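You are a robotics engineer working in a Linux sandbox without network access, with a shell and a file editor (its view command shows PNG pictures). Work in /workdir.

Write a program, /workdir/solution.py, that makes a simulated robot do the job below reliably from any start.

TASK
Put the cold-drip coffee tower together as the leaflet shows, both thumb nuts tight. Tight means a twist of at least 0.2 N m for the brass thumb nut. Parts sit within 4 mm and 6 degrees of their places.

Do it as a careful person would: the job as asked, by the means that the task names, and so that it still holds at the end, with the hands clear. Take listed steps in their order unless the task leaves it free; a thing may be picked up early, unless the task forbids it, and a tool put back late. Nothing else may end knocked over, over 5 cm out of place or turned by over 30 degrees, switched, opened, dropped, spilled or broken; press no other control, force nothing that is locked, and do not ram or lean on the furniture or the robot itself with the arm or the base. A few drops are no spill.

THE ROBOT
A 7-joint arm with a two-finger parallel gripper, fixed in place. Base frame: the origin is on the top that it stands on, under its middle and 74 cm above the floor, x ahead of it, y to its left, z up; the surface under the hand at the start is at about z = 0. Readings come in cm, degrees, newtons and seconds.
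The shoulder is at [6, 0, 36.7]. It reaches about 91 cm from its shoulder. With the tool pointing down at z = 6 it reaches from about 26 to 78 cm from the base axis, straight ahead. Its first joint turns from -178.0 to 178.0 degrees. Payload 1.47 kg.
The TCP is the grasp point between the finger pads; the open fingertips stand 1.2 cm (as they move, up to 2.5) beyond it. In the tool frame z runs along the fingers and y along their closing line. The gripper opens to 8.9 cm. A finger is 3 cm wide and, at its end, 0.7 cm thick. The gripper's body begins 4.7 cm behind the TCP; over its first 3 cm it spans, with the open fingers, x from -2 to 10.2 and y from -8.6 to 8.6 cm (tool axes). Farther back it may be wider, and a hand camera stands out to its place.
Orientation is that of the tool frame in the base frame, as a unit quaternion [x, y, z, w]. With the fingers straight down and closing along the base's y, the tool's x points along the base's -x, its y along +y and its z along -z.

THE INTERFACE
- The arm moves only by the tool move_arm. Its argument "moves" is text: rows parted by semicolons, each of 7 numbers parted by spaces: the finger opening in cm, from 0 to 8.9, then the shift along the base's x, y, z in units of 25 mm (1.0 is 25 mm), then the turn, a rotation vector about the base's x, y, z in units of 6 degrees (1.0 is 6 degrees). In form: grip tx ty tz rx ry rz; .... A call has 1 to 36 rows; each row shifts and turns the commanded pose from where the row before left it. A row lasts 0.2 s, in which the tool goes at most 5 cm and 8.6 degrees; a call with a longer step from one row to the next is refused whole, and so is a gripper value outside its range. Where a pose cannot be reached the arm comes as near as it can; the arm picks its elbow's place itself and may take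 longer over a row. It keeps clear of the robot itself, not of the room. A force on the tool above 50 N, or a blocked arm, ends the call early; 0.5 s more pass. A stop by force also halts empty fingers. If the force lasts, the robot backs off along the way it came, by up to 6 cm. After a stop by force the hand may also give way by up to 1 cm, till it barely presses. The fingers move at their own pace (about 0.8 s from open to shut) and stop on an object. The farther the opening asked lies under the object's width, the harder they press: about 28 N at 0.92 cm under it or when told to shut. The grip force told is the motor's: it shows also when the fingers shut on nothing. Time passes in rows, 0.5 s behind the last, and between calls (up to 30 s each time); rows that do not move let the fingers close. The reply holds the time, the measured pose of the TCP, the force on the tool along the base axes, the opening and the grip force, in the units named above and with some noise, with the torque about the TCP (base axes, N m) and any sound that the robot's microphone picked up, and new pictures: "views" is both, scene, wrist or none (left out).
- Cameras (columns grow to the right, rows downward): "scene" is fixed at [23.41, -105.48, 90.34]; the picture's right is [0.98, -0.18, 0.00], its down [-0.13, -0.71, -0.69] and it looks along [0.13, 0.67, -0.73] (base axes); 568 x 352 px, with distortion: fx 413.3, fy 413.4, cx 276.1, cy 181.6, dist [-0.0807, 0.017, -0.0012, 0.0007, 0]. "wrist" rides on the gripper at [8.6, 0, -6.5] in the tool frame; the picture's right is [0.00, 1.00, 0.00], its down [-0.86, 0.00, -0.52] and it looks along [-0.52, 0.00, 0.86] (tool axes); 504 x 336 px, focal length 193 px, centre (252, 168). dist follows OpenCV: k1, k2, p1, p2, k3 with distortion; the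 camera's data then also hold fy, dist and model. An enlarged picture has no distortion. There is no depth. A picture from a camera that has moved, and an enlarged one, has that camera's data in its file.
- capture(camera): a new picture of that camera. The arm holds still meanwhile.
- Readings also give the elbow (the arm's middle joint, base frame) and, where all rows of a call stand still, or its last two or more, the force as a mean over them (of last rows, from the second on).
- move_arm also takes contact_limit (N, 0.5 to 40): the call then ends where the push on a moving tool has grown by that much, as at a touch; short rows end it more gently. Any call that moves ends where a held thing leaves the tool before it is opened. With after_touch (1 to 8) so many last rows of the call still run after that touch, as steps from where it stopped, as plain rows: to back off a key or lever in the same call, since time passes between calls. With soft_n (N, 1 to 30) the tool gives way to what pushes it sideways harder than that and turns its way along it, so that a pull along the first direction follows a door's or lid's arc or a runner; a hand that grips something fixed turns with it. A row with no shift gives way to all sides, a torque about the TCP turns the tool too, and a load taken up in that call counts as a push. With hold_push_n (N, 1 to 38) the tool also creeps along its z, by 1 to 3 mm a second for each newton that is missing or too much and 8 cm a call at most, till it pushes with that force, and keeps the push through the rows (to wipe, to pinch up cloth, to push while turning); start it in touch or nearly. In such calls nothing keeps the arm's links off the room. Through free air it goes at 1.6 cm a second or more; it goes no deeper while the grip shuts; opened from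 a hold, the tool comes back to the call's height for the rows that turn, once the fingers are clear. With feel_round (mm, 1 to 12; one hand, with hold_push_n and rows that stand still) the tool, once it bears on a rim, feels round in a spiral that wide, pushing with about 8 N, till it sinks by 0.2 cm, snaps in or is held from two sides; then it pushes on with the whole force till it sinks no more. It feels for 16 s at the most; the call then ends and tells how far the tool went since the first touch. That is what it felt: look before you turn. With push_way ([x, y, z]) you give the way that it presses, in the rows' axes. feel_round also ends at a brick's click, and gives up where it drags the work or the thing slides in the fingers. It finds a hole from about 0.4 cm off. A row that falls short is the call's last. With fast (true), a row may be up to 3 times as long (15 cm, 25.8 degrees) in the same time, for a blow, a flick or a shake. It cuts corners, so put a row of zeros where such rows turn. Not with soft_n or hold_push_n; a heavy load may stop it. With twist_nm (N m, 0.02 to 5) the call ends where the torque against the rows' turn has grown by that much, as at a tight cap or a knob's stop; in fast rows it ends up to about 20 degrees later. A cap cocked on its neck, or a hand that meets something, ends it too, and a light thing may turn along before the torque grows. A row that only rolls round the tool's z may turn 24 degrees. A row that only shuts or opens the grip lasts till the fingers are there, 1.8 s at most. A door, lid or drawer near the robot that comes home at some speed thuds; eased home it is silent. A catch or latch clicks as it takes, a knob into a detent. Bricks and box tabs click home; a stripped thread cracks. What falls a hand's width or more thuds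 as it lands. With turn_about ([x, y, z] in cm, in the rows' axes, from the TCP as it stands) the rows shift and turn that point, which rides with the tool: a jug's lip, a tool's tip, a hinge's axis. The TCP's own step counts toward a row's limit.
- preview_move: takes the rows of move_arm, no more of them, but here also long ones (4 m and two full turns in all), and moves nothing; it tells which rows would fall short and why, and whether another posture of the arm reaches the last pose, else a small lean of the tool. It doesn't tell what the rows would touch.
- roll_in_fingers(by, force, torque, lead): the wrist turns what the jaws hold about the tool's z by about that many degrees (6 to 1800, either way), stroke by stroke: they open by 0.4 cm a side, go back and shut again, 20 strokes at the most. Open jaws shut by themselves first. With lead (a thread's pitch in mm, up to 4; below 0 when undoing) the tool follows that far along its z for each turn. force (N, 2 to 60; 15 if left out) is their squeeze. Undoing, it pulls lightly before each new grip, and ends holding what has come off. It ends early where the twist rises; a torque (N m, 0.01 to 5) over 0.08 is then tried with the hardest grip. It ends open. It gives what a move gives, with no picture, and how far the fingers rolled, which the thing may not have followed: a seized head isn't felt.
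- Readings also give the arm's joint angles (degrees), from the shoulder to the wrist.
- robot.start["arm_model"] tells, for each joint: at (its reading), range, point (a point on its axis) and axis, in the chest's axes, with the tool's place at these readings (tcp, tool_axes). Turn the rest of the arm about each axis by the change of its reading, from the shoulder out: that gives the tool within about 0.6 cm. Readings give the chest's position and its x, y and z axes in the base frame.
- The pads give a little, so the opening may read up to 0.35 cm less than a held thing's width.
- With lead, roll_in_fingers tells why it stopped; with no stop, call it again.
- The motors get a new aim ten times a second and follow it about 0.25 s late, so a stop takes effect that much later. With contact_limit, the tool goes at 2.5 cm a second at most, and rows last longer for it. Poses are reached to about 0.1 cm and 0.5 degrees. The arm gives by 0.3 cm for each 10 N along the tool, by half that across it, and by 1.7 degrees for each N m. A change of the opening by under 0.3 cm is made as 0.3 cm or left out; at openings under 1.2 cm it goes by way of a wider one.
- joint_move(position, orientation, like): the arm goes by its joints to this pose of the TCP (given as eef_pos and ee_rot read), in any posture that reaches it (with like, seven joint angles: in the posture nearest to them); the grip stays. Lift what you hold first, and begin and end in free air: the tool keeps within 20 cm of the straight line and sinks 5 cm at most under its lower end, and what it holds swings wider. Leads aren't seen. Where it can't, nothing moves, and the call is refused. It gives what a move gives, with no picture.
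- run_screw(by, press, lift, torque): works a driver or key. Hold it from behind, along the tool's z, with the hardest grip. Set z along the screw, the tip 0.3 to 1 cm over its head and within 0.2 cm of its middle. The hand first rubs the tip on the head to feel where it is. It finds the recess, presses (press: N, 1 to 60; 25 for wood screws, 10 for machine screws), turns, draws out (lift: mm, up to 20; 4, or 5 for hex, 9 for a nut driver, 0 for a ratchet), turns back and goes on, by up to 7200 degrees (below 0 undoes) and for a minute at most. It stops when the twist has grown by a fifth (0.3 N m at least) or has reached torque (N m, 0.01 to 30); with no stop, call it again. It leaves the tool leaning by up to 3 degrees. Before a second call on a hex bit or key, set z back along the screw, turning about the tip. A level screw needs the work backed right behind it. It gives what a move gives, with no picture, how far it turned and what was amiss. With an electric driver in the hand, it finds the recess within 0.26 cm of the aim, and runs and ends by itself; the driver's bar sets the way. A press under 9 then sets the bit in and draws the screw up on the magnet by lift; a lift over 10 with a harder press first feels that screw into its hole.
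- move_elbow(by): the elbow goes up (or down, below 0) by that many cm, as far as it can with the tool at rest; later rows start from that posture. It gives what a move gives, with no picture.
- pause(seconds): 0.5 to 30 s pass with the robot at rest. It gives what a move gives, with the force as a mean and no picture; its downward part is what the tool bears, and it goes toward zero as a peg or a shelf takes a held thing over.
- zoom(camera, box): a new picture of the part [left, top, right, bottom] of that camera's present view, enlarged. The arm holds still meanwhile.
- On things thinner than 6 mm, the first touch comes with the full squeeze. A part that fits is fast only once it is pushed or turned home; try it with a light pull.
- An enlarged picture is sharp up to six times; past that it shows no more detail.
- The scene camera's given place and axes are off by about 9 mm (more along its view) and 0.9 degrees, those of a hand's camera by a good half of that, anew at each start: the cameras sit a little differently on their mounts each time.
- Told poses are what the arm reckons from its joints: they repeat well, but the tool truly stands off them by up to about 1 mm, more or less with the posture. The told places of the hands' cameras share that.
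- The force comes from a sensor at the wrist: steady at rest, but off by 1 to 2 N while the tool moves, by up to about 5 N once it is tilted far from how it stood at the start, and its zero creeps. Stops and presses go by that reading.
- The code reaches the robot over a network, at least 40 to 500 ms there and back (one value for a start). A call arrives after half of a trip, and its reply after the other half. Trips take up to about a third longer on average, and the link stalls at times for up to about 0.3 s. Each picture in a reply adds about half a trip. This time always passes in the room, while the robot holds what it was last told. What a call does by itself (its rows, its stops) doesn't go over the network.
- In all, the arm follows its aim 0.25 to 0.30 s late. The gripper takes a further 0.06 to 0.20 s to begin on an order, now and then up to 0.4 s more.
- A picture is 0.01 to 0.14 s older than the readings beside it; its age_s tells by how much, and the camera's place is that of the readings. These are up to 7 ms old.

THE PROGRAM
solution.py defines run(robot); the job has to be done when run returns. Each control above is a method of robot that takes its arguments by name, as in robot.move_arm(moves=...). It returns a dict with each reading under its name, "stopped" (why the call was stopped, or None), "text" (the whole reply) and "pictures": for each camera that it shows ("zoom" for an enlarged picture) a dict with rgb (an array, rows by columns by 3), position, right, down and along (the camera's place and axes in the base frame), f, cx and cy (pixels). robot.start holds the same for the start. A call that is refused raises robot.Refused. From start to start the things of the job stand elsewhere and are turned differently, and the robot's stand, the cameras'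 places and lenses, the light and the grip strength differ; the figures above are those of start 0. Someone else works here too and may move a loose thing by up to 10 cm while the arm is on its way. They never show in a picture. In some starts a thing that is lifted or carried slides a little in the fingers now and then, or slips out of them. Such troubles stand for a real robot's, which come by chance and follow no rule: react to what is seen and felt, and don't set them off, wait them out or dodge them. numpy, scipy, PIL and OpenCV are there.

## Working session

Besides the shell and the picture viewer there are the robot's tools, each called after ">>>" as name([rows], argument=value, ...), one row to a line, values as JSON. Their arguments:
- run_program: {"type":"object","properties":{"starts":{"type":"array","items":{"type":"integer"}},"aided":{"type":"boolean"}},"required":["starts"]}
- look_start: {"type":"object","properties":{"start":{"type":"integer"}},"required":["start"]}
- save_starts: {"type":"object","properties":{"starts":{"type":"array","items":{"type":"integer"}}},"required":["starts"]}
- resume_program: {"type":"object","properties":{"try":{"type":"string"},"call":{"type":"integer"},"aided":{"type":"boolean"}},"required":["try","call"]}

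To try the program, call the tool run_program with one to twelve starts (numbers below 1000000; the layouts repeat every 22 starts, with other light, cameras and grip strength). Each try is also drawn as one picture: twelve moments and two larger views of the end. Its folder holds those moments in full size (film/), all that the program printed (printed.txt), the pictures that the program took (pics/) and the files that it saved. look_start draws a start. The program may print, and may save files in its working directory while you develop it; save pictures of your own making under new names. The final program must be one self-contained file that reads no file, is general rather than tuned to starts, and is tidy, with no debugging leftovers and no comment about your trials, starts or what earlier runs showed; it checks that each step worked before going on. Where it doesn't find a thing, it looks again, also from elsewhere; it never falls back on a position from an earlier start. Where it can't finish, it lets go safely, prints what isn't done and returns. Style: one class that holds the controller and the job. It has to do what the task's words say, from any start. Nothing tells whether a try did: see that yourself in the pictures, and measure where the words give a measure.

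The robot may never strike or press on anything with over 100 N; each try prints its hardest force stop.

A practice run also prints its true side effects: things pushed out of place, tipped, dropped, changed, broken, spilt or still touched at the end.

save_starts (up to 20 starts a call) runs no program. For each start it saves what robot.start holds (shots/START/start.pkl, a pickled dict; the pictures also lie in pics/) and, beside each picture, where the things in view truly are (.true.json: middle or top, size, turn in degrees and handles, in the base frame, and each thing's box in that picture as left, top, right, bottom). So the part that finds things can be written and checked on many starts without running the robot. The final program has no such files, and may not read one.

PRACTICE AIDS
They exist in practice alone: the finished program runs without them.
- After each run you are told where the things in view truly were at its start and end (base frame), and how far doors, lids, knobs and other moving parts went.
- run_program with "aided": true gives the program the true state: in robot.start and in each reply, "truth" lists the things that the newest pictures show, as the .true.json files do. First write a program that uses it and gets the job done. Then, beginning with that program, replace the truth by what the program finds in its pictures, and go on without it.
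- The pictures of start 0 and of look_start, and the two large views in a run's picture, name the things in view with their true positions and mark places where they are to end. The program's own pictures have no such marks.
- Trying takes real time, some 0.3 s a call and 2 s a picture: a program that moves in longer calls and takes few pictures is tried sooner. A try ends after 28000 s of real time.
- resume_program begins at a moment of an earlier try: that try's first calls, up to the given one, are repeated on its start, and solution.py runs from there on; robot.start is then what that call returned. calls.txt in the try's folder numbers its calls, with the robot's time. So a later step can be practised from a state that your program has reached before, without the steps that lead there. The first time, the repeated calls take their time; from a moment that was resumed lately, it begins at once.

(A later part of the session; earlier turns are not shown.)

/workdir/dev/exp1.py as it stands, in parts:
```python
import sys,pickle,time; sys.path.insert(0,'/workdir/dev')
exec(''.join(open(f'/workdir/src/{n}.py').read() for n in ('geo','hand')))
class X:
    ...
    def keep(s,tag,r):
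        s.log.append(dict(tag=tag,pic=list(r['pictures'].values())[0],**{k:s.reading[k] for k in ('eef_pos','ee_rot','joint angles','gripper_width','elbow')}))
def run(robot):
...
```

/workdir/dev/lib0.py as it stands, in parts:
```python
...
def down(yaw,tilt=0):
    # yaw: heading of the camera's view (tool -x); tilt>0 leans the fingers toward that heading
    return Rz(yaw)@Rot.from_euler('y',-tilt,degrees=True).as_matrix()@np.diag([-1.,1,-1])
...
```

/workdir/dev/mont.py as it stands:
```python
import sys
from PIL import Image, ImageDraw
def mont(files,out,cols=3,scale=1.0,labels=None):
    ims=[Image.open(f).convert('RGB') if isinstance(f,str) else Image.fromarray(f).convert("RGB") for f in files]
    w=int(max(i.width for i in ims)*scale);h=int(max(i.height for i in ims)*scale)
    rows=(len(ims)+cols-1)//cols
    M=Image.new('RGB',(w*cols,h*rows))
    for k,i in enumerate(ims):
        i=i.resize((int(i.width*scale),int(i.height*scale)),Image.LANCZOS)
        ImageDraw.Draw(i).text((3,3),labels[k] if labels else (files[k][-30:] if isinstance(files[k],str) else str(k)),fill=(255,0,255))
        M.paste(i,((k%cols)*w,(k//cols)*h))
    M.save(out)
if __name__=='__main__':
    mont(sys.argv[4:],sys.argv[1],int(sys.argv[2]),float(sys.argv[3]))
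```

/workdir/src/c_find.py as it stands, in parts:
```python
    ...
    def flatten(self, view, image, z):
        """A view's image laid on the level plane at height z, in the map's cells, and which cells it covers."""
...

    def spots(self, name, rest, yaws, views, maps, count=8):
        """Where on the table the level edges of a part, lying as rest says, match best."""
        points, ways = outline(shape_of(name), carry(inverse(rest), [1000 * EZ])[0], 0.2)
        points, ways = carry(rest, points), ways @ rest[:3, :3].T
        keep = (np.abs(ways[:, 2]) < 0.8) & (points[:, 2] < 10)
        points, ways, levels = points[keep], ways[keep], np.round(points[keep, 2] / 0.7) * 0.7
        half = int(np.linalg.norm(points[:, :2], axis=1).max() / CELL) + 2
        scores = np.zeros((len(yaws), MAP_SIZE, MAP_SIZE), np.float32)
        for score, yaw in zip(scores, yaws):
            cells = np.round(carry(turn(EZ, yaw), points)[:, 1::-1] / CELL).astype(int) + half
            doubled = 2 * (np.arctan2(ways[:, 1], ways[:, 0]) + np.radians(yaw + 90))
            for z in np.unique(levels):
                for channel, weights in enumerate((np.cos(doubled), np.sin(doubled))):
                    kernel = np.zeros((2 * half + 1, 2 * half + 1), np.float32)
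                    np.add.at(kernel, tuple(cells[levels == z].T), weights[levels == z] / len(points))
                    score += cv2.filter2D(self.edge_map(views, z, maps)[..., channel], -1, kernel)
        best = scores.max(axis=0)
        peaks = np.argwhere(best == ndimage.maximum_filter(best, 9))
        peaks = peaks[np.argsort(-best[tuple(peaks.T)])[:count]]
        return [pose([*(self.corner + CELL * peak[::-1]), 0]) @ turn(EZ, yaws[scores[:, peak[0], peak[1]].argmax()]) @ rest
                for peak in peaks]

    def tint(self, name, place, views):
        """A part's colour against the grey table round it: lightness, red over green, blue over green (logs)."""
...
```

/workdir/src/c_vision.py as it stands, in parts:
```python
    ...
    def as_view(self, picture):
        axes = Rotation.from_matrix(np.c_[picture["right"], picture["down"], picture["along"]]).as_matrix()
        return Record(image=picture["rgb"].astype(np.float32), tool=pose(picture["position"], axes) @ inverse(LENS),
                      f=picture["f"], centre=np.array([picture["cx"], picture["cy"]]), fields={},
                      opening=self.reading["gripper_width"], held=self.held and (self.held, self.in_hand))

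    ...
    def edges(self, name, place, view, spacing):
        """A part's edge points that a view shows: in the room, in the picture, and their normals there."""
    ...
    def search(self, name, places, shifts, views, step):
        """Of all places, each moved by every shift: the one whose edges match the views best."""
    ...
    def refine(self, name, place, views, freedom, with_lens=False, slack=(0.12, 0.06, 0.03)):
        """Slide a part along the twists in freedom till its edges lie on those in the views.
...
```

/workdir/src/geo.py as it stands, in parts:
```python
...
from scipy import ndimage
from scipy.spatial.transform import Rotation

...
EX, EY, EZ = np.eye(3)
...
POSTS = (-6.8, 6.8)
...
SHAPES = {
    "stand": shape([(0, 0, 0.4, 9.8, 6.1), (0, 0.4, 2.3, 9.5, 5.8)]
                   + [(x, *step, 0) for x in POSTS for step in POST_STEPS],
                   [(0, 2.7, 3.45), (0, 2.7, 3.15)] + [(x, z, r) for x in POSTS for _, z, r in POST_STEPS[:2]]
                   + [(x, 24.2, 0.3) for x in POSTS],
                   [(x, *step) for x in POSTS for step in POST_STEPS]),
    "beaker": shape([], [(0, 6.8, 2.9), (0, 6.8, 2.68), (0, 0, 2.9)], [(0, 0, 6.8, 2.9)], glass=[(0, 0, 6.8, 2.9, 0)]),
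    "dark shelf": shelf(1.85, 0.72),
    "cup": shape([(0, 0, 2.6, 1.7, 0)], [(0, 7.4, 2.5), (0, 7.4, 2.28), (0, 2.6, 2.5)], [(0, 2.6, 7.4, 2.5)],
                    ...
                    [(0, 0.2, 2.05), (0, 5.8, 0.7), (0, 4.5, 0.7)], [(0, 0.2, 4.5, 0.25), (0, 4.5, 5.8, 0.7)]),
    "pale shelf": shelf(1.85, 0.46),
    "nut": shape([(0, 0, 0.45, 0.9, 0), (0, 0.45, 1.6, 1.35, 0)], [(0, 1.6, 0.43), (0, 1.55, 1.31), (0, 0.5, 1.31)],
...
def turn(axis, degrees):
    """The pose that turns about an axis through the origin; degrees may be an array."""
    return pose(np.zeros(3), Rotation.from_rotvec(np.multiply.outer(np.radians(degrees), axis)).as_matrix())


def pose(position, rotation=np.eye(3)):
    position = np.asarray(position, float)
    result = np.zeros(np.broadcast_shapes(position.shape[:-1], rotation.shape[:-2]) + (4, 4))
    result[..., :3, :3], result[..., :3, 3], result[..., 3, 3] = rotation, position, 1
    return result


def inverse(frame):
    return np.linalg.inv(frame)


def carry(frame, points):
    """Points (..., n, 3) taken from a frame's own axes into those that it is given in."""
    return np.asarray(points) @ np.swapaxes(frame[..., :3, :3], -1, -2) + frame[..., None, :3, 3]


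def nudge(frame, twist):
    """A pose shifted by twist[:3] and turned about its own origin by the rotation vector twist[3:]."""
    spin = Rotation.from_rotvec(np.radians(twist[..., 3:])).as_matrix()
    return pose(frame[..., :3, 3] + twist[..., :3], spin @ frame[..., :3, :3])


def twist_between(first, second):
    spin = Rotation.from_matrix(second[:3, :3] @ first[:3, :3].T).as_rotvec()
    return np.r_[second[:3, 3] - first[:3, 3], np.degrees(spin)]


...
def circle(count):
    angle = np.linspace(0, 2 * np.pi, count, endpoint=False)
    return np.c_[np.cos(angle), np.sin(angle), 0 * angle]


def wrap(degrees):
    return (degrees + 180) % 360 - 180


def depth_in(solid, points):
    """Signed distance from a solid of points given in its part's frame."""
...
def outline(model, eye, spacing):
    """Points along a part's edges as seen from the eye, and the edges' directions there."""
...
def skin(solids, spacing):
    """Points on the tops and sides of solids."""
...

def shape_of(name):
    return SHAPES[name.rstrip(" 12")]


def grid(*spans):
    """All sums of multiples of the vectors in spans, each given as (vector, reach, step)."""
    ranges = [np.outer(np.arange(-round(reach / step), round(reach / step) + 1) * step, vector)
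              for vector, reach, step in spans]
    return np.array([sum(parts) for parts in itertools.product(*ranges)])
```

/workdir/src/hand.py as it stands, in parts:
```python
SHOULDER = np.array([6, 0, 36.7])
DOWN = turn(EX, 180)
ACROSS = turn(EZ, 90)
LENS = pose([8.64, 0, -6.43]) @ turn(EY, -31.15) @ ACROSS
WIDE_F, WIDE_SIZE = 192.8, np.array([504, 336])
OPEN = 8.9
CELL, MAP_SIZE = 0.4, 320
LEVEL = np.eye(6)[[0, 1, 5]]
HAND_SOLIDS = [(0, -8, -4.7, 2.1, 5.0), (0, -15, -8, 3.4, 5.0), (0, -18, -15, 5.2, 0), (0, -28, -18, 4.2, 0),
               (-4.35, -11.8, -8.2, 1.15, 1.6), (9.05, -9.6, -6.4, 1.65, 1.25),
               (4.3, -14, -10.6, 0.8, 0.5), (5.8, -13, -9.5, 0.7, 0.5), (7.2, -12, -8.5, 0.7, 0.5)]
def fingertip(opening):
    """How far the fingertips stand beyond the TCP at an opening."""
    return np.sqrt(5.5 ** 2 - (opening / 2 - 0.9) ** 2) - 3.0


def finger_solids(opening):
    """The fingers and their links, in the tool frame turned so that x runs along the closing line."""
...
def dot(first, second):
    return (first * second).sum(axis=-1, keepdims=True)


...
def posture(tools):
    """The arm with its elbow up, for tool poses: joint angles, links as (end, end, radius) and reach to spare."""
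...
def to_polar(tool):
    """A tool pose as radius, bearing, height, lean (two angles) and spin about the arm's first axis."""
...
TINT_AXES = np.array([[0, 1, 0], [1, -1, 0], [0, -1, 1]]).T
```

View /workdir/v/a.png

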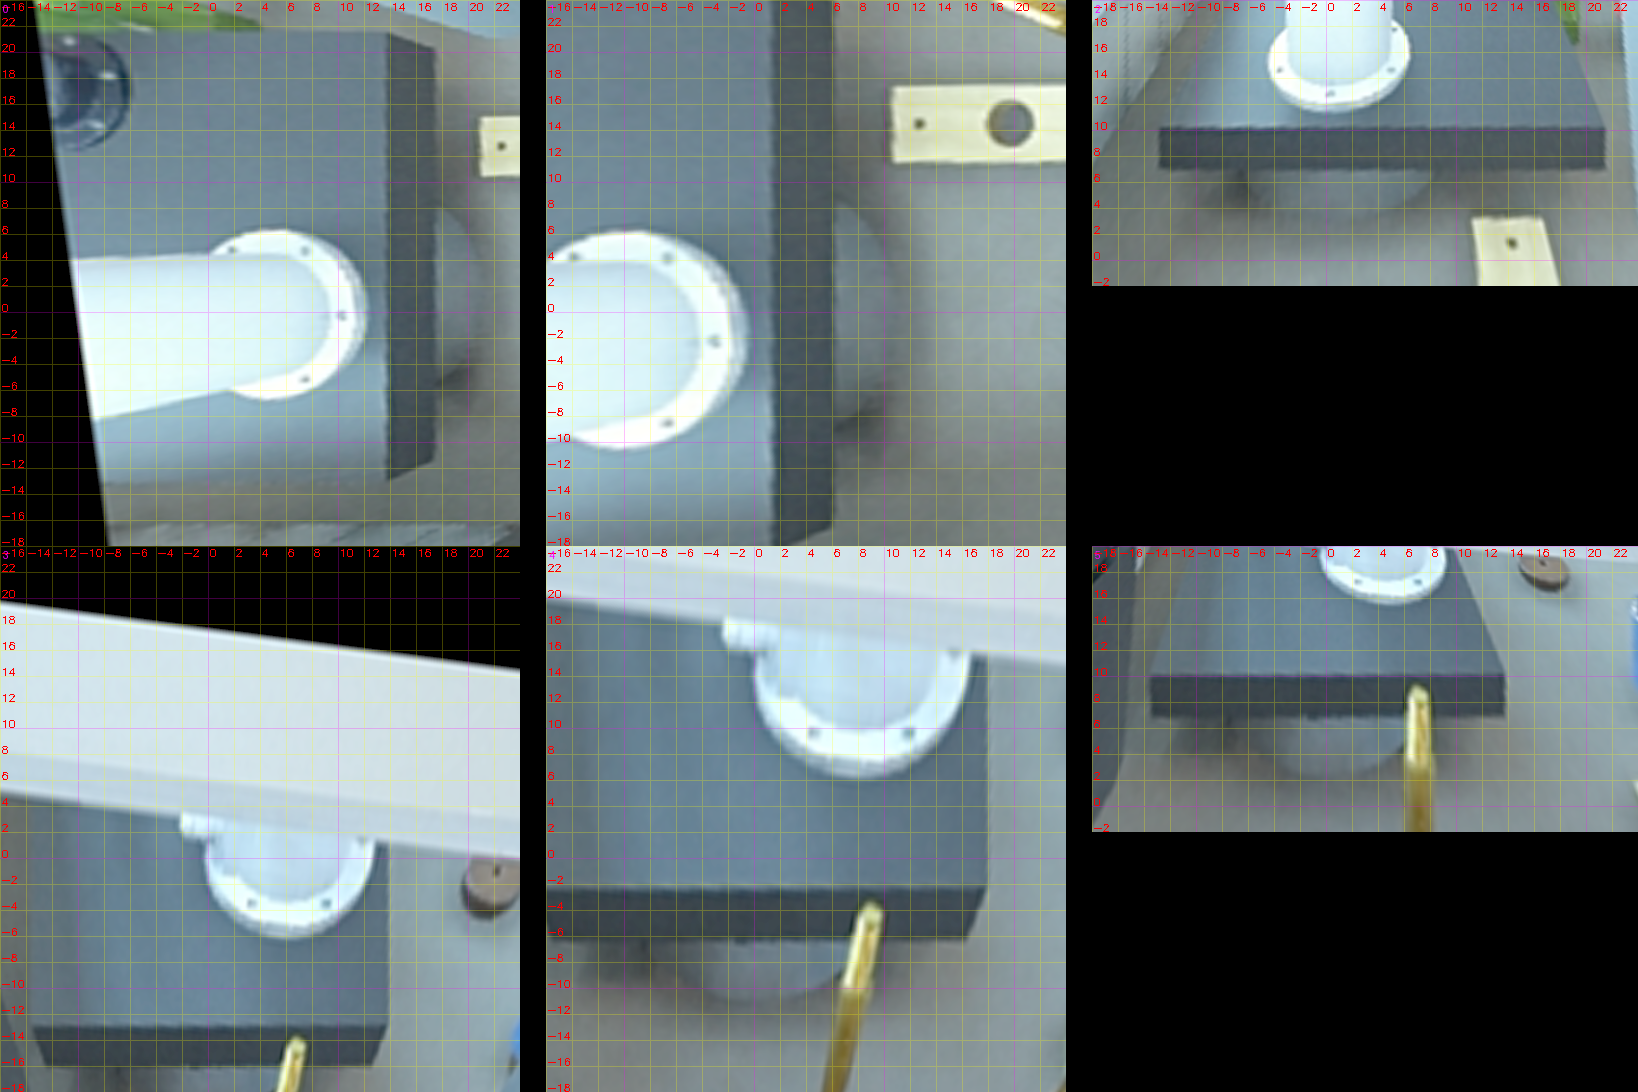

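```bash
cd /workdir && cat >> src/c_find.py <<'E'

    def valve_spots(self, views):
        """Places for the valve, lying or leaning, with its knob at a brass patch that no other part explains."""
        cells = self.corner + CELL * np.moveaxis(np.indices((MAP_SIZE, MAP_SIZE))[::-1], 0, -1)
        tints = [np.log(view.image + 5) @ TINT_AXES for view in views]
        brass = [np.clip(-t[..., 2] - 2 * np.abs(t[..., 1] - 0.12), 0, 0.3).astype(np.float32) for t in tints]
        for height in (1.1, 2.6, 4.1, 5.6):
            flat = [self.flatten(view, image, height) for view, image in zip(views, brass)]
            agreed = sum(image * covered for image, covered in flat) / sum((covered for _, covered in flat), 0.7)
            agreed = cv2.GaussianBlur(agreed, (0, 0), 1.5)
            for name, at in self.parts.items():
                if name in ("stand", "cup", "nut 1", "nut 2"):
                    local = carry(inverse(at), np.dstack([cells, 0 * agreed + 1]))
                    agreed[depth_in(shape_of(name).solids[1], local * [1, 1, 2.7 if name == "cup" else 1]) < 0.7] = 0
            for peak in highest(agreed, 3 if height < 2 else 1):
                knob = pose([*cells[tuple(peak)], height])
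                tilt = turn(EY, np.degrees(np.arccos((height - 0.15) / 7.9))) @ pose(-7.9 * EZ)
                nearest = sorted(views, key=lambda view: np.linalg.norm(self.eye(view) - knob[:3, 3]))[:5]
                yield self.search("valve", knob @ turn(EZ, np.arange(0, 360, 7.5)) @ tilt,
                                  grid((EX, 0.6, 0.3), (EY, 0.6, 0.3)), nearest, 0.3)

    def find(self, name, views, maps):
        """Where the views show a loose part, or None."""
        kind, best, found = KINDS[kind_of(name)], 0.42, None
        if name == "valve":
            places = self.valve_spots(views)
        else:
            places = self.spots(name, np.arange(0, kind.period, 6) if kind.period else [0], views, maps)
        for place in places:
            place, share = self.refine(name, place, views, self.freedom(name, place), slack=(0.3, 0.12))
            taken = any(depth_in(solid, carry(inverse(at) @ place, [[0, 0, 0.6]]))[0] < 0.5
                        for other, at in self.parts.items() if name not in ("valve", "holder") and other != name
                        for solid in shape_of(other).solids)
            if share > best and not taken:
                odd = np.linalg.norm((self.tint(name, place, views) - kind.tint) * [0.45, 1, 0.8])
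                score = share - 2 * max(odd - 0.12 - 0.25 * np.linalg.norm(kind.tint[1:]), 0)
                if score > best:
                    best, found = score, place
        return found

    def freedom(self, name, place):
        """The twists along which a part that rests on something is fitted."""
        if name == "valve":
            return np.r_[np.eye(6)[:2], np.c_[np.zeros((2, 3)), place[:3, :2].T]]
        return LEVEL if KINDS[kind_of(name)].period else LEVEL[:2]

    def find_stand(self, views):
        """Find the stand by its ring and its posts, and fit the camera's seat on the hand to it."""
        for spot in self.spots("stand", [0], views, {}):
            nearest = sorted(views, key=lambda view: np.linalg.norm(self.eye(view) - spot[:3, 3]))[:4]
            place = self.search("stand", spot @ turn(EZ, np.arange(0, 180, 5)),
                                grid((EX, 1.2, 0.4), (EY, 1.2, 0.4)), nearest, 0.4)
            place, share = self.refine("stand", place, views, LEVEL, True, (0.6, 0.6, 0.3, 0.15, 0.08))
            if share > 0.65 and np.linalg.norm((self.lens - LENS)[:3, 3]) < 3:
                return place
            self.lens = LENS
        return None

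    def find_clutter(self, views):
        """Points on whatever else stands about: the heights at which the views agree on its pattern."""
        heights, agreement = np.arange(0, 30, 0.7), []
        greys = [view.image.mean(axis=2) for view in views]
        for z in heights:
            total = squares = count = 0
            for view, grey in zip(views, greys):
                image, covered = self.flatten(view, grey, z)
                pattern = cv2.GaussianBlur(image, (0, 0), 0.7) - cv2.GaussianBlur(image, (0, 0), 2)
                pattern *= covered / np.sqrt(cv2.GaussianBlur(pattern ** 2, (0, 0), 2) + 2.5 ** 2)
                total, squares, count = total + pattern, squares + pattern ** 2, count + covered
            agreement.append(cv2.GaussianBlur((total ** 2 - squares) / (count * (count - 1) + 4), (0, 0), 2))
        height = heights[np.argmax(agreement, axis=0)]
        smooth = ndimage.maximum_filter(height, 3) - ndimage.minimum_filter(height, 3) < 3
        patches, _ = ndimage.label((np.max(agreement, axis=0) > 0.27) & smooth)
        keep = (patches > 0) & (np.bincount(patches.ravel())[patches] > 60) & (height > 2)
        rows, columns = 3 * np.argwhere(keep[::3, ::3]).T
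        points = np.c_[self.corner + CELL * np.c_[columns, rows], height[rows, columns]]
        known = np.concatenate([self.obstacles(), OWN_BODY])
        return points[cKDTree(known[:, :2]).query(points[:, :2])[0] > 3.5]
E
python3 - <<'E'
f=open('/workdir/src/c_find.py').read()
f=f.replace('''    def spots(self, name, rest, yaws, views, maps, count=8):
        """Where on the table the level edges of a part, lying as rest says, match best."""
        points, ways = outline(shape_of(name), carry(inverse(rest), [1000 * EZ])[0], 0.2)
        points, ways = carry(rest, points), ways @ rest[:3, :3].T
''','''    def spots(self, name, yaws, views, maps):
        """Where on the table the level edges of an upright part match best."""
        points, ways = outline(shape_of(name), 1000 * EZ, 0.2)
''')
f=f.replace('''        best = scores.max(axis=0)
        peaks = np.argwhere(best == ndimage.maximum_filter(best, 9))
        peaks = peaks[np.argsort(-best[tuple(peaks.T)])[:count]]
        return [pose([*(self.corner + CELL * peak[::-1]), 0]) @ turn(EZ, yaws[scores[:, peak[0], peak[1]].argmax()]) @ rest
                for peak in peaks]
''','''        return [pose([*(self.corner + CELL * np.array([column, row])), 0])
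                @ turn(EZ, yaws[scores[:, row, column].argmax()]) for row, column in highest(scores.max(axis=0), 8)]
''')
open('/workdir/src/c_find.py','w').write(f)
g=open('/workdir/src/geo.py').read()
g=g.replace('''def shape_of(name):
    return SHAPES[name.rstrip(" 12")]
''','''def highest(image, count):
    """Rows and columns of an image's highest peaks."""
    peaks = np.argwhere(image == ndimage.maximum_filter(image, 9))
    return peaks[np.argsort(-image[tuple(peaks.T)])[:count]]


def kind_of(name):
    return name.rstrip(" 12")


def shape_of(name):
    return SHAPES[kind_of(name)]
''')
g=g.replace("from scipy.spatial.transform","from scipy.spatial import ConvexHull, cKDTree\nfrom scipy.spatial.transform")
g=g.replace('''def inverse(frame):''','''def raised(frame, by):
    return pose(np.multiply.outer(by, EZ)) @ frame


def inverse(frame):''')
open('/workdir/src/geo.py','w').write(g)
E
cat > src/job.py <<'E'


def kind(tint, period=0, width=0, low=0, band=(0, 0), offsets=(0,), entry=0, drop=0):
    """How a part looks and is handled.

    tint: its colour against the table; period: the turn after which it looks the same, 0 if round;
    width: between the pads; low: the pads' lowest point; band: the heights by which they hold it;
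    offsets: where along it they may do so; entry: how far over its seat it first meets the tower;
    drop: how far over its seat it is let go, where the hand has no room farther down
    """
    return Record(tint=np.array(tint), period=period, width=width, low=low, band=band, offsets=offsets,
                  entry=entry, drop=drop)


ALONG_SHELF = (0, -1.3, 1.3, -2.65, 2.65, -4.5, 4.5, -6.5, 6.5)
KINDS = {
    "stand": kind((-0.3, 0.2, -0.1), 180),
    "beaker": kind((0.2, -0.14, 0.06), 0, 5.8, 3.8, (3.8, 6.8), entry=0.4),
    "dark shelf": kind((-0.37, 0.23, -0.13), 180, 5.6, 0.25, (0, 1.4), ALONG_SHELF, 12.8, 1.0),
    "cup": kind((-0.37, 0.35, -0.55), 0, 5.0, 4.4, (4.4, 7.4), entry=2.6),
    "filter": kind((0.37, -0.05, 0.04), 0, 1.4, 4.75, (4.5, 6.0), entry=4.5),
    "pale shelf": kind((0.47, 0.13, -0.12), 180, 5.6, 0.25, (0, 1.4), ALONG_SHELF, 2.8),
    "nut": kind((0.15, 0.17, -0.62), 0, 2.7, 0.35, (0.45, 1.6), entry=1.4),
    "tank": kind((-0.3, -0.4, 0.38), 0, 5.8, 6.0, (6.0, 9.2), entry=2.6),
    "lid": kind((-0.33, 0.22, -0.11), 0, 5.8, 0.8, (0.7, 1.9), entry=0.7),
    "valve": kind((0.1, 0.17, -0.55), 0, 2.2, 0.2, (0.9, 1.3), entry=7.1, drop=1.6),
    "holder": kind((0.55, 0.12, -0.11), 90),
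}
VALVE_LYING = pose(0.15 * EZ) @ turn(EY, 83)
# The leaflet's order: each part, what it goes onto, and its seat there.
STEPS = {
    "beaker": ("stand", (0, 0, 2.3)),
    "dark shelf": ("stand", (0, 0, 11.4)),
    "cup": ("dark shelf", (0, 0, -1.2)),
    "filter": ("cup", (0, 0, 2.9)),
    "pale shelf": ("stand", (0, 0, 21.4)),
    "nut 1": ("stand", (POSTS[0], 0, 22.8)),
    "nut 2": ("stand", (POSTS[1], 0, 22.8)),
    "tank": ("pale shelf", (0, 0, -1.2)),
    "lid": ("tank", (0, 0, 8.5)),
    "valve": ("lid", (0, 0, -5.2)),
}
OWN_BODY = np.concatenate([skin([(0, 7, 10, 13.6, 17.3)], 1.3) + 4.2 * EY,
                           skin([(0, 0, 7, 11, 0), (6, 10, 28, 6.3, 0), (6, 28, 44, 10, 0)], 2.5),
                           skin([(-10.5, 10, 70, 2.5, 0)], 2.5) + 17 * EY])


def turns_of(name):
    """The turns about a part's own axis that leave it as it is."""
    return turn(EZ, np.arange(0, 360, KINDS[kind_of(name)].period or 12))


def grips_for(name):
    """Ways to hold a part, the plainest first: what each costs, and the tool's pose in the part's frame."""
    part, ways = KINDS[kind_of(name)], []
    pad = grid((EX, 1.6, 0.1), (EZ, 1.9, 0.1)) + (fingertip(part.width) - 1.9) * EZ
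    for pitch, offset in itertools.product(range(-60, 31, 10), part.offsets):
        frame = turn(EY, pitch) @ DOWN
        points = carry(frame, pad)
        points[:, 2] += (rise := part.low - points[:, 2].min())
        touching = points[(points[:, 2] >= part.band[0]) & (points[:, 2] <= part.band[1])]
        grip = pose([offset - touching[:, 0].mean(), 0, rise]) @ frame
        if name == "valve":
            ways += [(abs(pitch + 40) / 40, inverse(VALVE_LYING) @ pose(8 * EX) @ turn(EZ, 180) @ grip),
                     (1 + abs(pitch) / 20, inverse(VALVE_LYING) @ pose(8 * EX) @ grip)]
        else:
            ways.append((abs(pitch) / 20 + (pitch > 0) + offset ** 2 / 15, grip))
    return sorted(ways, key=lambda way: way[0])


class Trouble(Exception):
    """A step did not go as it should."""
E
cat > src/c_motion.py <<'E'

    # ---- moving

    def call(self, control, **arguments):
        """Work a control of the robot, and notice if the part in the hand has gone."""
        self.reading = getattr(self.robot, control)(**arguments)
        if self.held and self.reading["gripper_width"] < KINDS[kind_of(self.held)].width - 0.7:
            name, self.held = self.held, None
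            raise Trouble(f"the {name} slipped out of the fingers")
        return self.reading

    @property
    def tool(self):
        return pose(self.reading["eef_pos"], Rotation.from_quat(self.reading["ee_rot"]).as_matrix())

    def here(self):
        """The tool's pose in polar terms, with the spin counted as the last joint stands."""
        polar, last_joint = to_polar(self.tool), self.reading["joint angles"][6]
        polar[5] = wrap(polar[5] + last_joint) - last_joint
        return polar

    def rows(self, tools):
        twists = [twist_between(a, b) / [2.5, 2.5, 2.5, 6, 6, 6] for a, b in zip(tools, tools[1:])]
        return [" ".join(f"{value:.4f}" for value in (self.grip, *twist)) for twist in twists]

    def follow(self, tools, **options):
        """Lead the tool through poses, of which the first is where it stands. False if something stopped it."""
        rows = self.rows(tools)
        for first in range(0, len(rows), 36):
            if self.call("move_arm", moves="; ".join(rows[first:first + 36]), **options)["stopped"]:
                return False
        return True

    def in_reach(self, tools):
        picked = np.unique(np.linspace(0, len(tools) - 1, 37).round().astype(int))
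        return "would fall short" not in self.robot.preview_move(moves="; ".join(self.rows(tools[picked])))

    def line(self, goal, step):
        twist = twist_between(self.tool, goal)
        count = int(max(np.linalg.norm(twist[:3]) / step, np.linalg.norm(twist[3:]) / 5)) + 1
        return nudge(self.tool, np.outer(np.linspace(0, 1, count + 1), twist))

    def slide(self, goal, step=2.0, **options):
        return self.follow(self.line(goal, step), **options)

    def settle(self, goal):
        """Bring the tool to a nearby pose as exactly as the arm allows."""
        for _ in range(5):
            self.slide(goal, 1.0)
            self.call("pause", seconds=0.5)
            error = twist_between(self.tool, goal)
            if np.linalg.norm(error[:2]) < 0.035 and abs(error[2]) < 0.1 and np.linalg.norm(error[3:]) < 0.3:
                return

    def set_grip(self, opening):
        self.grip = float(np.clip(opening, 0, OPEN))
        self.follow([self.tool] * 2)

    def obstacles(self, without=None):
        return np.concatenate([carry(at, skin(shape_of(name).solids, 0.7)) for name, at in self.parts.items()
                               if name != without] + [self.clutter])

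    def clearance(self, tools, opening, cloud, load=None):
        """At each tool pose: how near hand, load (name, pose in the hand) and arm come to things, and to the table."""
        bodies = [(HAND_SOLIDS, np.eye(4)), (finger_solids(opening), ACROSS)]
        if load:
            bodies.append((shape_of(load[0]).solids, load[1]))
        local = carry(inverse(tools).astype(np.float32), np.concatenate([cloud, OWN_BODY]).astype(np.float32))
        which, index = np.nonzero((np.abs(local[..., 0]) < 19) & (np.abs(local[..., 1]) < 13)
                                  & (np.abs(local[..., 2] + 8) < 23))
        gap, height = np.full(len(tools), 9.0), np.full(len(tools), 9.0)
        for solids, frame in bodies:
            inner, up = carry(inverse(frame), local[which, index]), (tools @ frame)[:, 2]
            np.minimum.at(gap, which, np.minimum.reduce([depth_in(solid, inner) for solid in solids]))
            for x, z0, z1, hx, hy in solids:
                flank = np.abs(up[:, :2]) @ [hx, hy] if hy else hx * np.hypot(up[:, 0], up[:, 1])
                height = np.minimum(height, up[:, 3] + x * up[:, 0] + np.minimum(z0 * up[:, 2], z1 * up[:, 2]) - flank)
        tall = cloud[cloud[:, 2] > 6]
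        for first, second, radius in posture(tools).links:
            axis, offsets = (second - first)[:, None], tall - first[:, None]
            offsets -= axis * np.clip(dot(offsets, axis) / dot(axis, axis), 0, 1)
            gap = np.minimum(gap, np.sqrt(dot(offsets, offsets).min(axis=(1, 2), initial=400)) - radius)
        return gap, height

    def routes(self, start, goal):
        """Ways between two poses in polar terms: plain ones first, then ones with chance detours."""
        lifts = np.arange(max(start[2], goal[2]), 54, 4)
        plain = [[start, goal]]
        for z, (near, far), out in itertools.product(lifts, ((0, 99), (30, 66), (38, 54)), (0, 5)):
            ends = [np.r_[np.clip(end[0], near, far), end[1], z, end[3:]] for end in (start, goal)]
            if not out or start[0] < 30:
                plain.append([start] + [start + [out, 0, 0.5, 0, 0, 0]] * (out > 0) + ends + [goal])
        yield plain
        chance = np.random.default_rng(0)
        for _ in range(4):
            detours = chance.normal(size=(40, 2, 6)) * [5, 8, 4, 8, 8, 15]
            yield [[start, start + a + [0, 0, 6, 0, 0, 0], *plain[chance.integers(len(plain))][-3:][:-1],
                    goal + b + [0, 0, 6, 0, 0, 0], goal] for a, b in detours]

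    def travel(self, goal):
        """Go to a pose through free air, by the shortest way that keeps well clear of everything."""
        cloud, load = self.obstacles(), self.held and (self.held, self.in_hand)
        opening = self.reading["gripper_width"]
        for routes in self.routes(self.here(), to_polar(goal)):
            rated = []
            for tools in sorted(map(sweep, routes), key=len):
                if rated and len(tools) > min(cost for cost, _ in rated):
                    break
                if posture(tools[1:]).spare.min() > 0.15:
                    gap, height = self.clearance(tools, opening, cloud, load)
                    gap = np.minimum(gap, height)
                    if gap[1:].min() > min(0.8, gap[0], gap[-1]) - 0.1:
                        ease = np.minimum(np.arange(len(gap)), np.arange(len(gap))[::-1])
                        wanted = np.minimum(3.5, min(gap[0], gap[-1]) + ease)
                        rated.append((len(tools) + 3 * (np.maximum(wanted - gap, 0) ** 2).sum(), tools))
            for _, tools in sorted(rated, key=lambda pair: pair[0])[:3]:
                if self.in_reach(tools):
                    if not self.follow(tools):
                        raise Trouble("the arm was stopped on its way")
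                    return
        raise Trouble("there is no free way for the arm")
E
cat > src/c_plan.py <<'E'

    # ---- choosing grasps

    def strain(self, name, tools, opening, rises):
        """What speaks against working at each tool pose, to be come to from straight above; inf where it can't be."""
        cloud, cost = self.obstacles(without=name), np.zeros(len(tools))
        for rise in rises:
            arm = posture(raised(tools, rise))
            joints = np.abs(arm.joints)
            cost[(arm.spare < 0.25) | (joints[:, 6] > 160) | (arm.joints[:, 5] < -85)] = np.inf
            cost += (np.maximum(1.5 - arm.spare, 0) + (joints[:, 6] / 180) ** 2 + (joints[:, 4] / 120) ** 2) / len(rises)
        open_to = np.isfinite(cost)
        if open_to.any():
            tools = tools[open_to]
            gap = np.min([self.clearance(raised(tools, rise), opening, cloud)[0] for rise in rises], axis=0)
            height = self.clearance(tools, KINDS[kind_of(name)].width, cloud[:0])[1]
            bulk = carry(tools, [[10, 0, -8], [0, 7, -6], [0, -7, -6], [0, 0, -15], [0, 0, -25]])
            outside = (bulk[..., :2] @ self.yard[:, :2].T + self.yard[:, 2]).max(axis=2)
            astray = np.maximum(outside - 0.3 * bulk[..., 2], 0).max(axis=1)
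            cost[open_to] += np.where((gap > 0.2) & (height > 0.1), 1.5 * np.maximum(2 - gap, 0) ** 2 + astray / 5, np.inf)
        return cost

    def choose_grasp(self, name, targets, rises, upright=False):
        """The best way to take a part to one of targets: its place as turned for the grip, the grip, the target."""
        part, best = KINDS[kind_of(name)], Record(cost=np.inf)
        places = self.parts[name] @ turns_of(name)
        for cost, grip in grips_for(name):
            if cost >= best.cost:
                break
            if upright and grip[2, 2] > -0.99:
                continue
            taking = self.strain(name, places @ grip, min(part.width + 2, OPEN), (0, HOVER / 2, HOVER))
            for other, tool in self.failed:
                taking += 4 * (other == name) * (np.abs(places @ grip - tool)[:, :3] * [4, 4, 4, 0.5] < 1).all(axis=(1, 2))
            if cost + taking.min() < best.cost:
                setting = self.strain(name, targets @ grip, part.width + 1.2, rises)
                if (total := cost + taking.min() + setting.min()) < best.cost:
                    best = Record(cost=total, place=places[taking.argmin()], grip=grip, target=targets[setting.argmin()])
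        return best

    def free_places(self, name):
        """Places on the table, between the parts and well within reach, where a part may be put down."""
        stand = self.parts["stand"][:3, 3]
        spots = stand + grid((EX, 40, 1.5), (EY, 40, 1.5))
        radius = np.linalg.norm((spots - SHOULDER)[:, :2], axis=1)
        spots = spots[(radius > 30) & (radius < 66) & ((spots[:, :2] @ self.yard[:, :2].T + self.yard[:, 2]).max(axis=1) < 0)]
        rest = VALVE_LYING if name == "valve" else np.eye(4)
        body = carry(rest, skin(shape_of(name).solids, 1.5)) * [1, 1, 0]
        centre = (body.max(axis=0) + body.min(axis=0)) / 2
        places = (pose(spots)[:, None] @ turn(EZ, np.arange(0, 360, 15)) @ pose(-centre)).reshape(-1, 4, 4)
        feet = carry(places, body - 0)[..., :2]
        cloud = np.concatenate([self.obstacles(without=name), OWN_BODY])
        room = cKDTree(cloud[:, :2]).query(feet, distance_upper_bound=7)[0].min(axis=1).clip(0, 7)
        room -= np.maximum((feet @ self.yard[:, :2].T + self.yard[:, 2]).max(axis=(1, 2)) - 1, 0) * 2
        room -= np.linalg.norm(places[:, :3, 3] - self.parts[name][:3, 3], axis=1) / 30
        return places[np.argsort(-room)[:150:2]] @ rest
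E
cat > src/c_head.py <<'E'


class TowerBuilder:
    """Puts the cold-drip tower together, seeing with the hand camera and feeling with the wrist."""

    def __init__(self, robot):
        self.robot, self.reading = robot, robot.start
        self.grip = OPEN
        self.lens = LENS  # the camera's pose in the tool frame
        self.parts = {}  # the pose of each part that is not in the hand
        self.held = self.in_hand = None  # the name of the part in the hand, and its pose in the tool frame
        self.clutter = np.zeros((0, 3))  # points on things that are no part of the job
        self.yard = None  # the edges of the area in which the parts lay
        self.corner = None  # where the map of the table begins
        self.failed = []  # grasps that did not work
        self.done = []
E
sed -i 's/^OPEN = 8.9/OPEN, HOVER = 8.9, 7.0/' src/hand.py
cat > dev/vt.py <<'E'
import sys,pickle,json,glob,time,os
sys.path.insert(0,'/workdir/dev')
from mont import mont
ORDER=('geo','hand','job','c_head','c_motion','c_vision','c_find','c_plan','c_job')
src=''.join(open(f'/workdir/src/{n}.py').read() for n in ORDER if os.path.exists(f'/workdir/src/{n}.py'))
exec(compile(src,'/workdir/dev/all.py','exec')); open('/workdir/dev/all.py','w').write(src)
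NAMES={'coffee tower stand':'stand','clear beaker':'beaker','dark shelf':'dark shelf','amber grounds cup':'cup','coffee filter':'filter','pale shelf':'pale shelf','blue water tank':'tank','wooden tank lid':'lid','brass drip valve':'valve','brass thumb nut':'nut','wooden valve holder':'holder'}
def truth_of(things):
    out={};k=0
    for t in things:
        n=NAMES.get(t['name'])
        if not n: continue
        if n=='nut': k+=1; n=f'nut {k}'
        c=np.array(t['centre'],float)
        if n=='valve': out[n]=pose(c)@turn(EZ,t['yaw']+VOFF)@turn(EY,t['tilt'])@pose([0,0,-4.35])
        else: out[n]=pose(c-[0,0,t['size'][2]/2 if c[2]-t['size'][2]/2>.15 else c[2]])@turn(EZ,t['yaw'])
    return out
VOFF=0
def new():
    return TowerBuilder(Record(start={'gripper_width':8.88}))
def draw(v,view,items,k=1):
    im=cv2.resize(view.image.astype(np.uint8),None,fx=k,fy=k,interpolation=cv2.INTER_CUBIC)
    for n,T in items:
        for p in v.edges(n,T,view,.25)[1]: cv2.circle(im,(int((p[0]*k-.5)*8),int((p[1]*k-.5)*8)),5,(255,0,255),-1,cv2.LINE_AA,3)
    return im
E
cat > dev/t_find.py <<'E'
import sys; sys.path.insert(0,'/workdir/dev')
from vt import *
def load(s,run='010'):
    st,log=pickle.load(open(f'/workdir/runs/{run}_start{s}/log.pkl','rb'))
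    v=new(); return v,st,[v.as_view(l['pic']) for l in log if l['tag']=='wide'],[v.as_view(l['pic']) for l in log if l['tag'].startswith('cal')]
if __name__=='__main__':
  for s in map(int,sys.argv[1:]):
    v,st,views,cal=load(s); tr=truth_of(st['truth']); t0=time.time()
    v.corner=tr['stand'][:2,3]-64+[3.1,-2.2]
    place=v.find_stand(views); print(s,twist_between(tr['stand'],place).round(2),time.time()-t0)
    place,q=v.refine('stand',place,views+cal,LEVEL,True,(.3,.15,.08,.04))
    v.parts={'stand':place}; maps={}; views=views+cal[::2]
    for n in [n for n in STEPS if n!='valve']+['holder','valve']:
        p=v.find(n,views,maps)
        if p is None: print(' ',n,'MISSING'); continue
        v.parts[n]=p
        d=min((np.linalg.norm(p[:3,3]-T[:3,3]) for k,T in tr.items() if kind_of(k)==kind_of(n)),default=-1)
        print(' ',n,round(d,2),round(time.time()-t0),end='')
    print(); print(v.parts['valve'][:3,2].round(2),tr['valve'][:3,2].round(2),v.tint('valve',v.parts['valve'],views),v.refine('valve',v.parts['valve'],views,LEVEL)[1])
    c=v.find_clutter(views); print(len(c),round(time.time()-t0))
E
python3 dev/t_find.py 0 10 12 9
```

```text
0 [ 4.0000e-02 -0.0000e+00  0.0000e+00  0.0000e+00  0.0000e+00  1.7954e+02] 2.0559961795806885
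  beaker 0.14 4  dark shelf 0.03 7  cup 0.11 8  filter 0.04 10  pale shelf 0.03 12  nut 1 0.04 13  nut 2 0.1 13  tank 0.12 15  lid 0.04 16  holder 0.06 18  valve 5.96 21
[0.15 0.98 0.12] [-0.98  0.17  0.12] [-0.45189571  0.14641404 -0.44679046] 0.784186638379024
265 24
10 [ 0.02 -0.07  0.    0.    0.   -0.16] 3.160381317138672
  beaker 0.02 5  dark shelf 0.1 8  cup 0.08 9  filter 0.11 11  pale shelf 0.08 13  nut 1 0.16 14  nut 2 0.06 14  tank 0.07 16  lid 0.14 17  holder -1 18  valve 92.34 22
[-0.    0.98  0.19] [0.61 0.78 0.12] [-0.36828136  0.23756981 -0.36817193] 0.47291886644624553
318 25
12 [ 0.16 -0.01  0.    0.    0.    0.77] 1.3130826950073242
  beaker 0.08 3  dark shelf 0.11 6  cup 0.04 7  filter 0.05 8  pale shelf 0.04 10  nut 1 0.1 11  nut 2 0.1 12  tank 0.1 13  lid 0.03 14  holder -1 15  valve 78.3 18
[ 1.   -0.08  0.04] [0.34 0.93 0.12] [ 0.1179564   0.1002661  -0.27401161] 0.47959090022124534
443 22
9 [2.0000e-02 2.0000e-02 0.0000e+00 0.0000e+00 0.0000e+00 1.7973e+02] 3.208493232727051
  beaker 0.08 5  dark shelf 0.06 8  cup 0.08 9  filter 0.07 11  pale shelf 0.1 13  nut 1 0.11 14  nut 2 0.09 14  tank 0.05 16  lid 0.11 17  holder 0.07 18  valve 6.07 21
[0.74 0.66 0.14] [-0.65  0.75  0.12] [-0.34930658  0.14149213 -0.44367361] 0.8471015532964198
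226 25
```

```bash
cd /workdir && sed -i 's/^VOFF=0/VOFF=-90/' dev/vt.py && sed -i 's/"valve": kind((0.1, 0.17, -0.55)/"valve": kind((-0.3, 0.15, -0.47)/' src/job.py && cat > dev/t_v.py <<'E'
from t_find import *
ims=[]
for s in (10,12,0):
    v,st,views,cal=load(s); tr=truth_of(st['truth'])
    v.corner=tr['stand'][:2,3]-64
    place,q=v.refine('stand',tr['stand'],views+cal,LEVEL,True,(.6,.3,.15,.08,.04)); views+=cal[::2]
    v.parts={k:T for k,T in tr.items() if k!='valve'}
    print(s,v.refine('valve',tr['valve'],views,v.freedom('valve',tr['valve']),slack=(.3,.12))[1],v.tint('valve',tr['valve'],views))
    for p in v.valve_spots(views):
        p,q=v.refine('valve',p,views,v.freedom('valve',p),slack=(.3,.12)); print('  ',p[:3,3].round(1),np.linalg.norm(p[:3,3]-tr['valve'][:3,3]).round(1),round(q,2),v.tint('valve',p,views).round(2))
    tints = [np.log(view.image + 5) @ TINT_AXES for view in views]
    brass = [np.clip(-t[..., 2] - 2 * np.abs(t[..., 1] - 0.12), 0, 0.3).astype(np.float32) for t in tints]
    flat = [v.flatten(view, image, 1.1) for view, image in zip(views, brass)]
    a=sum(image * covered for image, covered in flat) / sum((covered for _, covered in flat), 0.7)
    ims.append((a/.3*255).astype(np.uint8)[::-1])
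mont(ims,'/workdir/v/a.png',3,1.5)
E
rm v/a.png; cd dev && python3 t_v.py
```

```text
10 0.7144729231739696 [-0.26465845  0.12130165 -0.34834075]
   [59.7 -7.2  0.2] 57.1 0.39 [-0.15  0.13 -0.24]
   [68.4 -7.8  0.2] 61.9 0.46 [-0.39  0.16 -0.27]
   [105.6  -9.    0.2] 88.4 0.25 [-0.69  0.13 -0.13]
   [60.3 -6.5  0.1] 56.7 0.48 [-0.8   0.11 -0.12]
   [60.7 -7.6  0.2] 57.8 0.47 [-0.4   0.17 -0.4 ]
   [113.   15.    0.2] 83.3 0.37 [ 0.36  0.14 -0.31]
12 0.8842600904848804 [-0.23144829  0.14326036 -0.33434474]
   [ 31.6 -13.    0.2] 0.2 0.88 [-0.18  0.16 -0.43]
   [ 77.6 -38.1   0.2] 52.3 0.43 [-0.01  0.04 -0.03]
   [ 71.7 -31.4   0.2] 44.1 0.44 [ 0.03  0.02 -0.03]
   [ 31.6 -13.    0.1] 0.3 0.89 [-0.18  0.16 -0.44]
   [  4.6 -92.8   0.2] 84.0 0.36 [ 0.32  0.14 -0.32]
   [ 21.1 -93.    0.2] 80.5 0.3 [ 0.36  0.13 -0.3 ]
0 0.7854243577828743 [-0.47205162  0.15891743 -0.49411345]
   [ 57.6 -67.6   0.2] 0.2 0.79 [-0.45  0.15 -0.45]
   [ 28.9 -35.2   0.2] 43.1 0.36 [-0.19  0.12 -0.06]
   [-23.5 -41.9   0.2] 84.9 0.39 [-0.13  0.05 -0.12]
   [ 26.4 -35.2   0.1] 44.9 0.35 [-0.23  0.08 -0.07]
   [  10.4 -103.2    0.2] 59.0 0.28 [ 0.05 -0.01 -0.13]
   [  11.5 -101.     0.2] 56.8 0.46 [ 0.06 -0.02 -0.12]
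```

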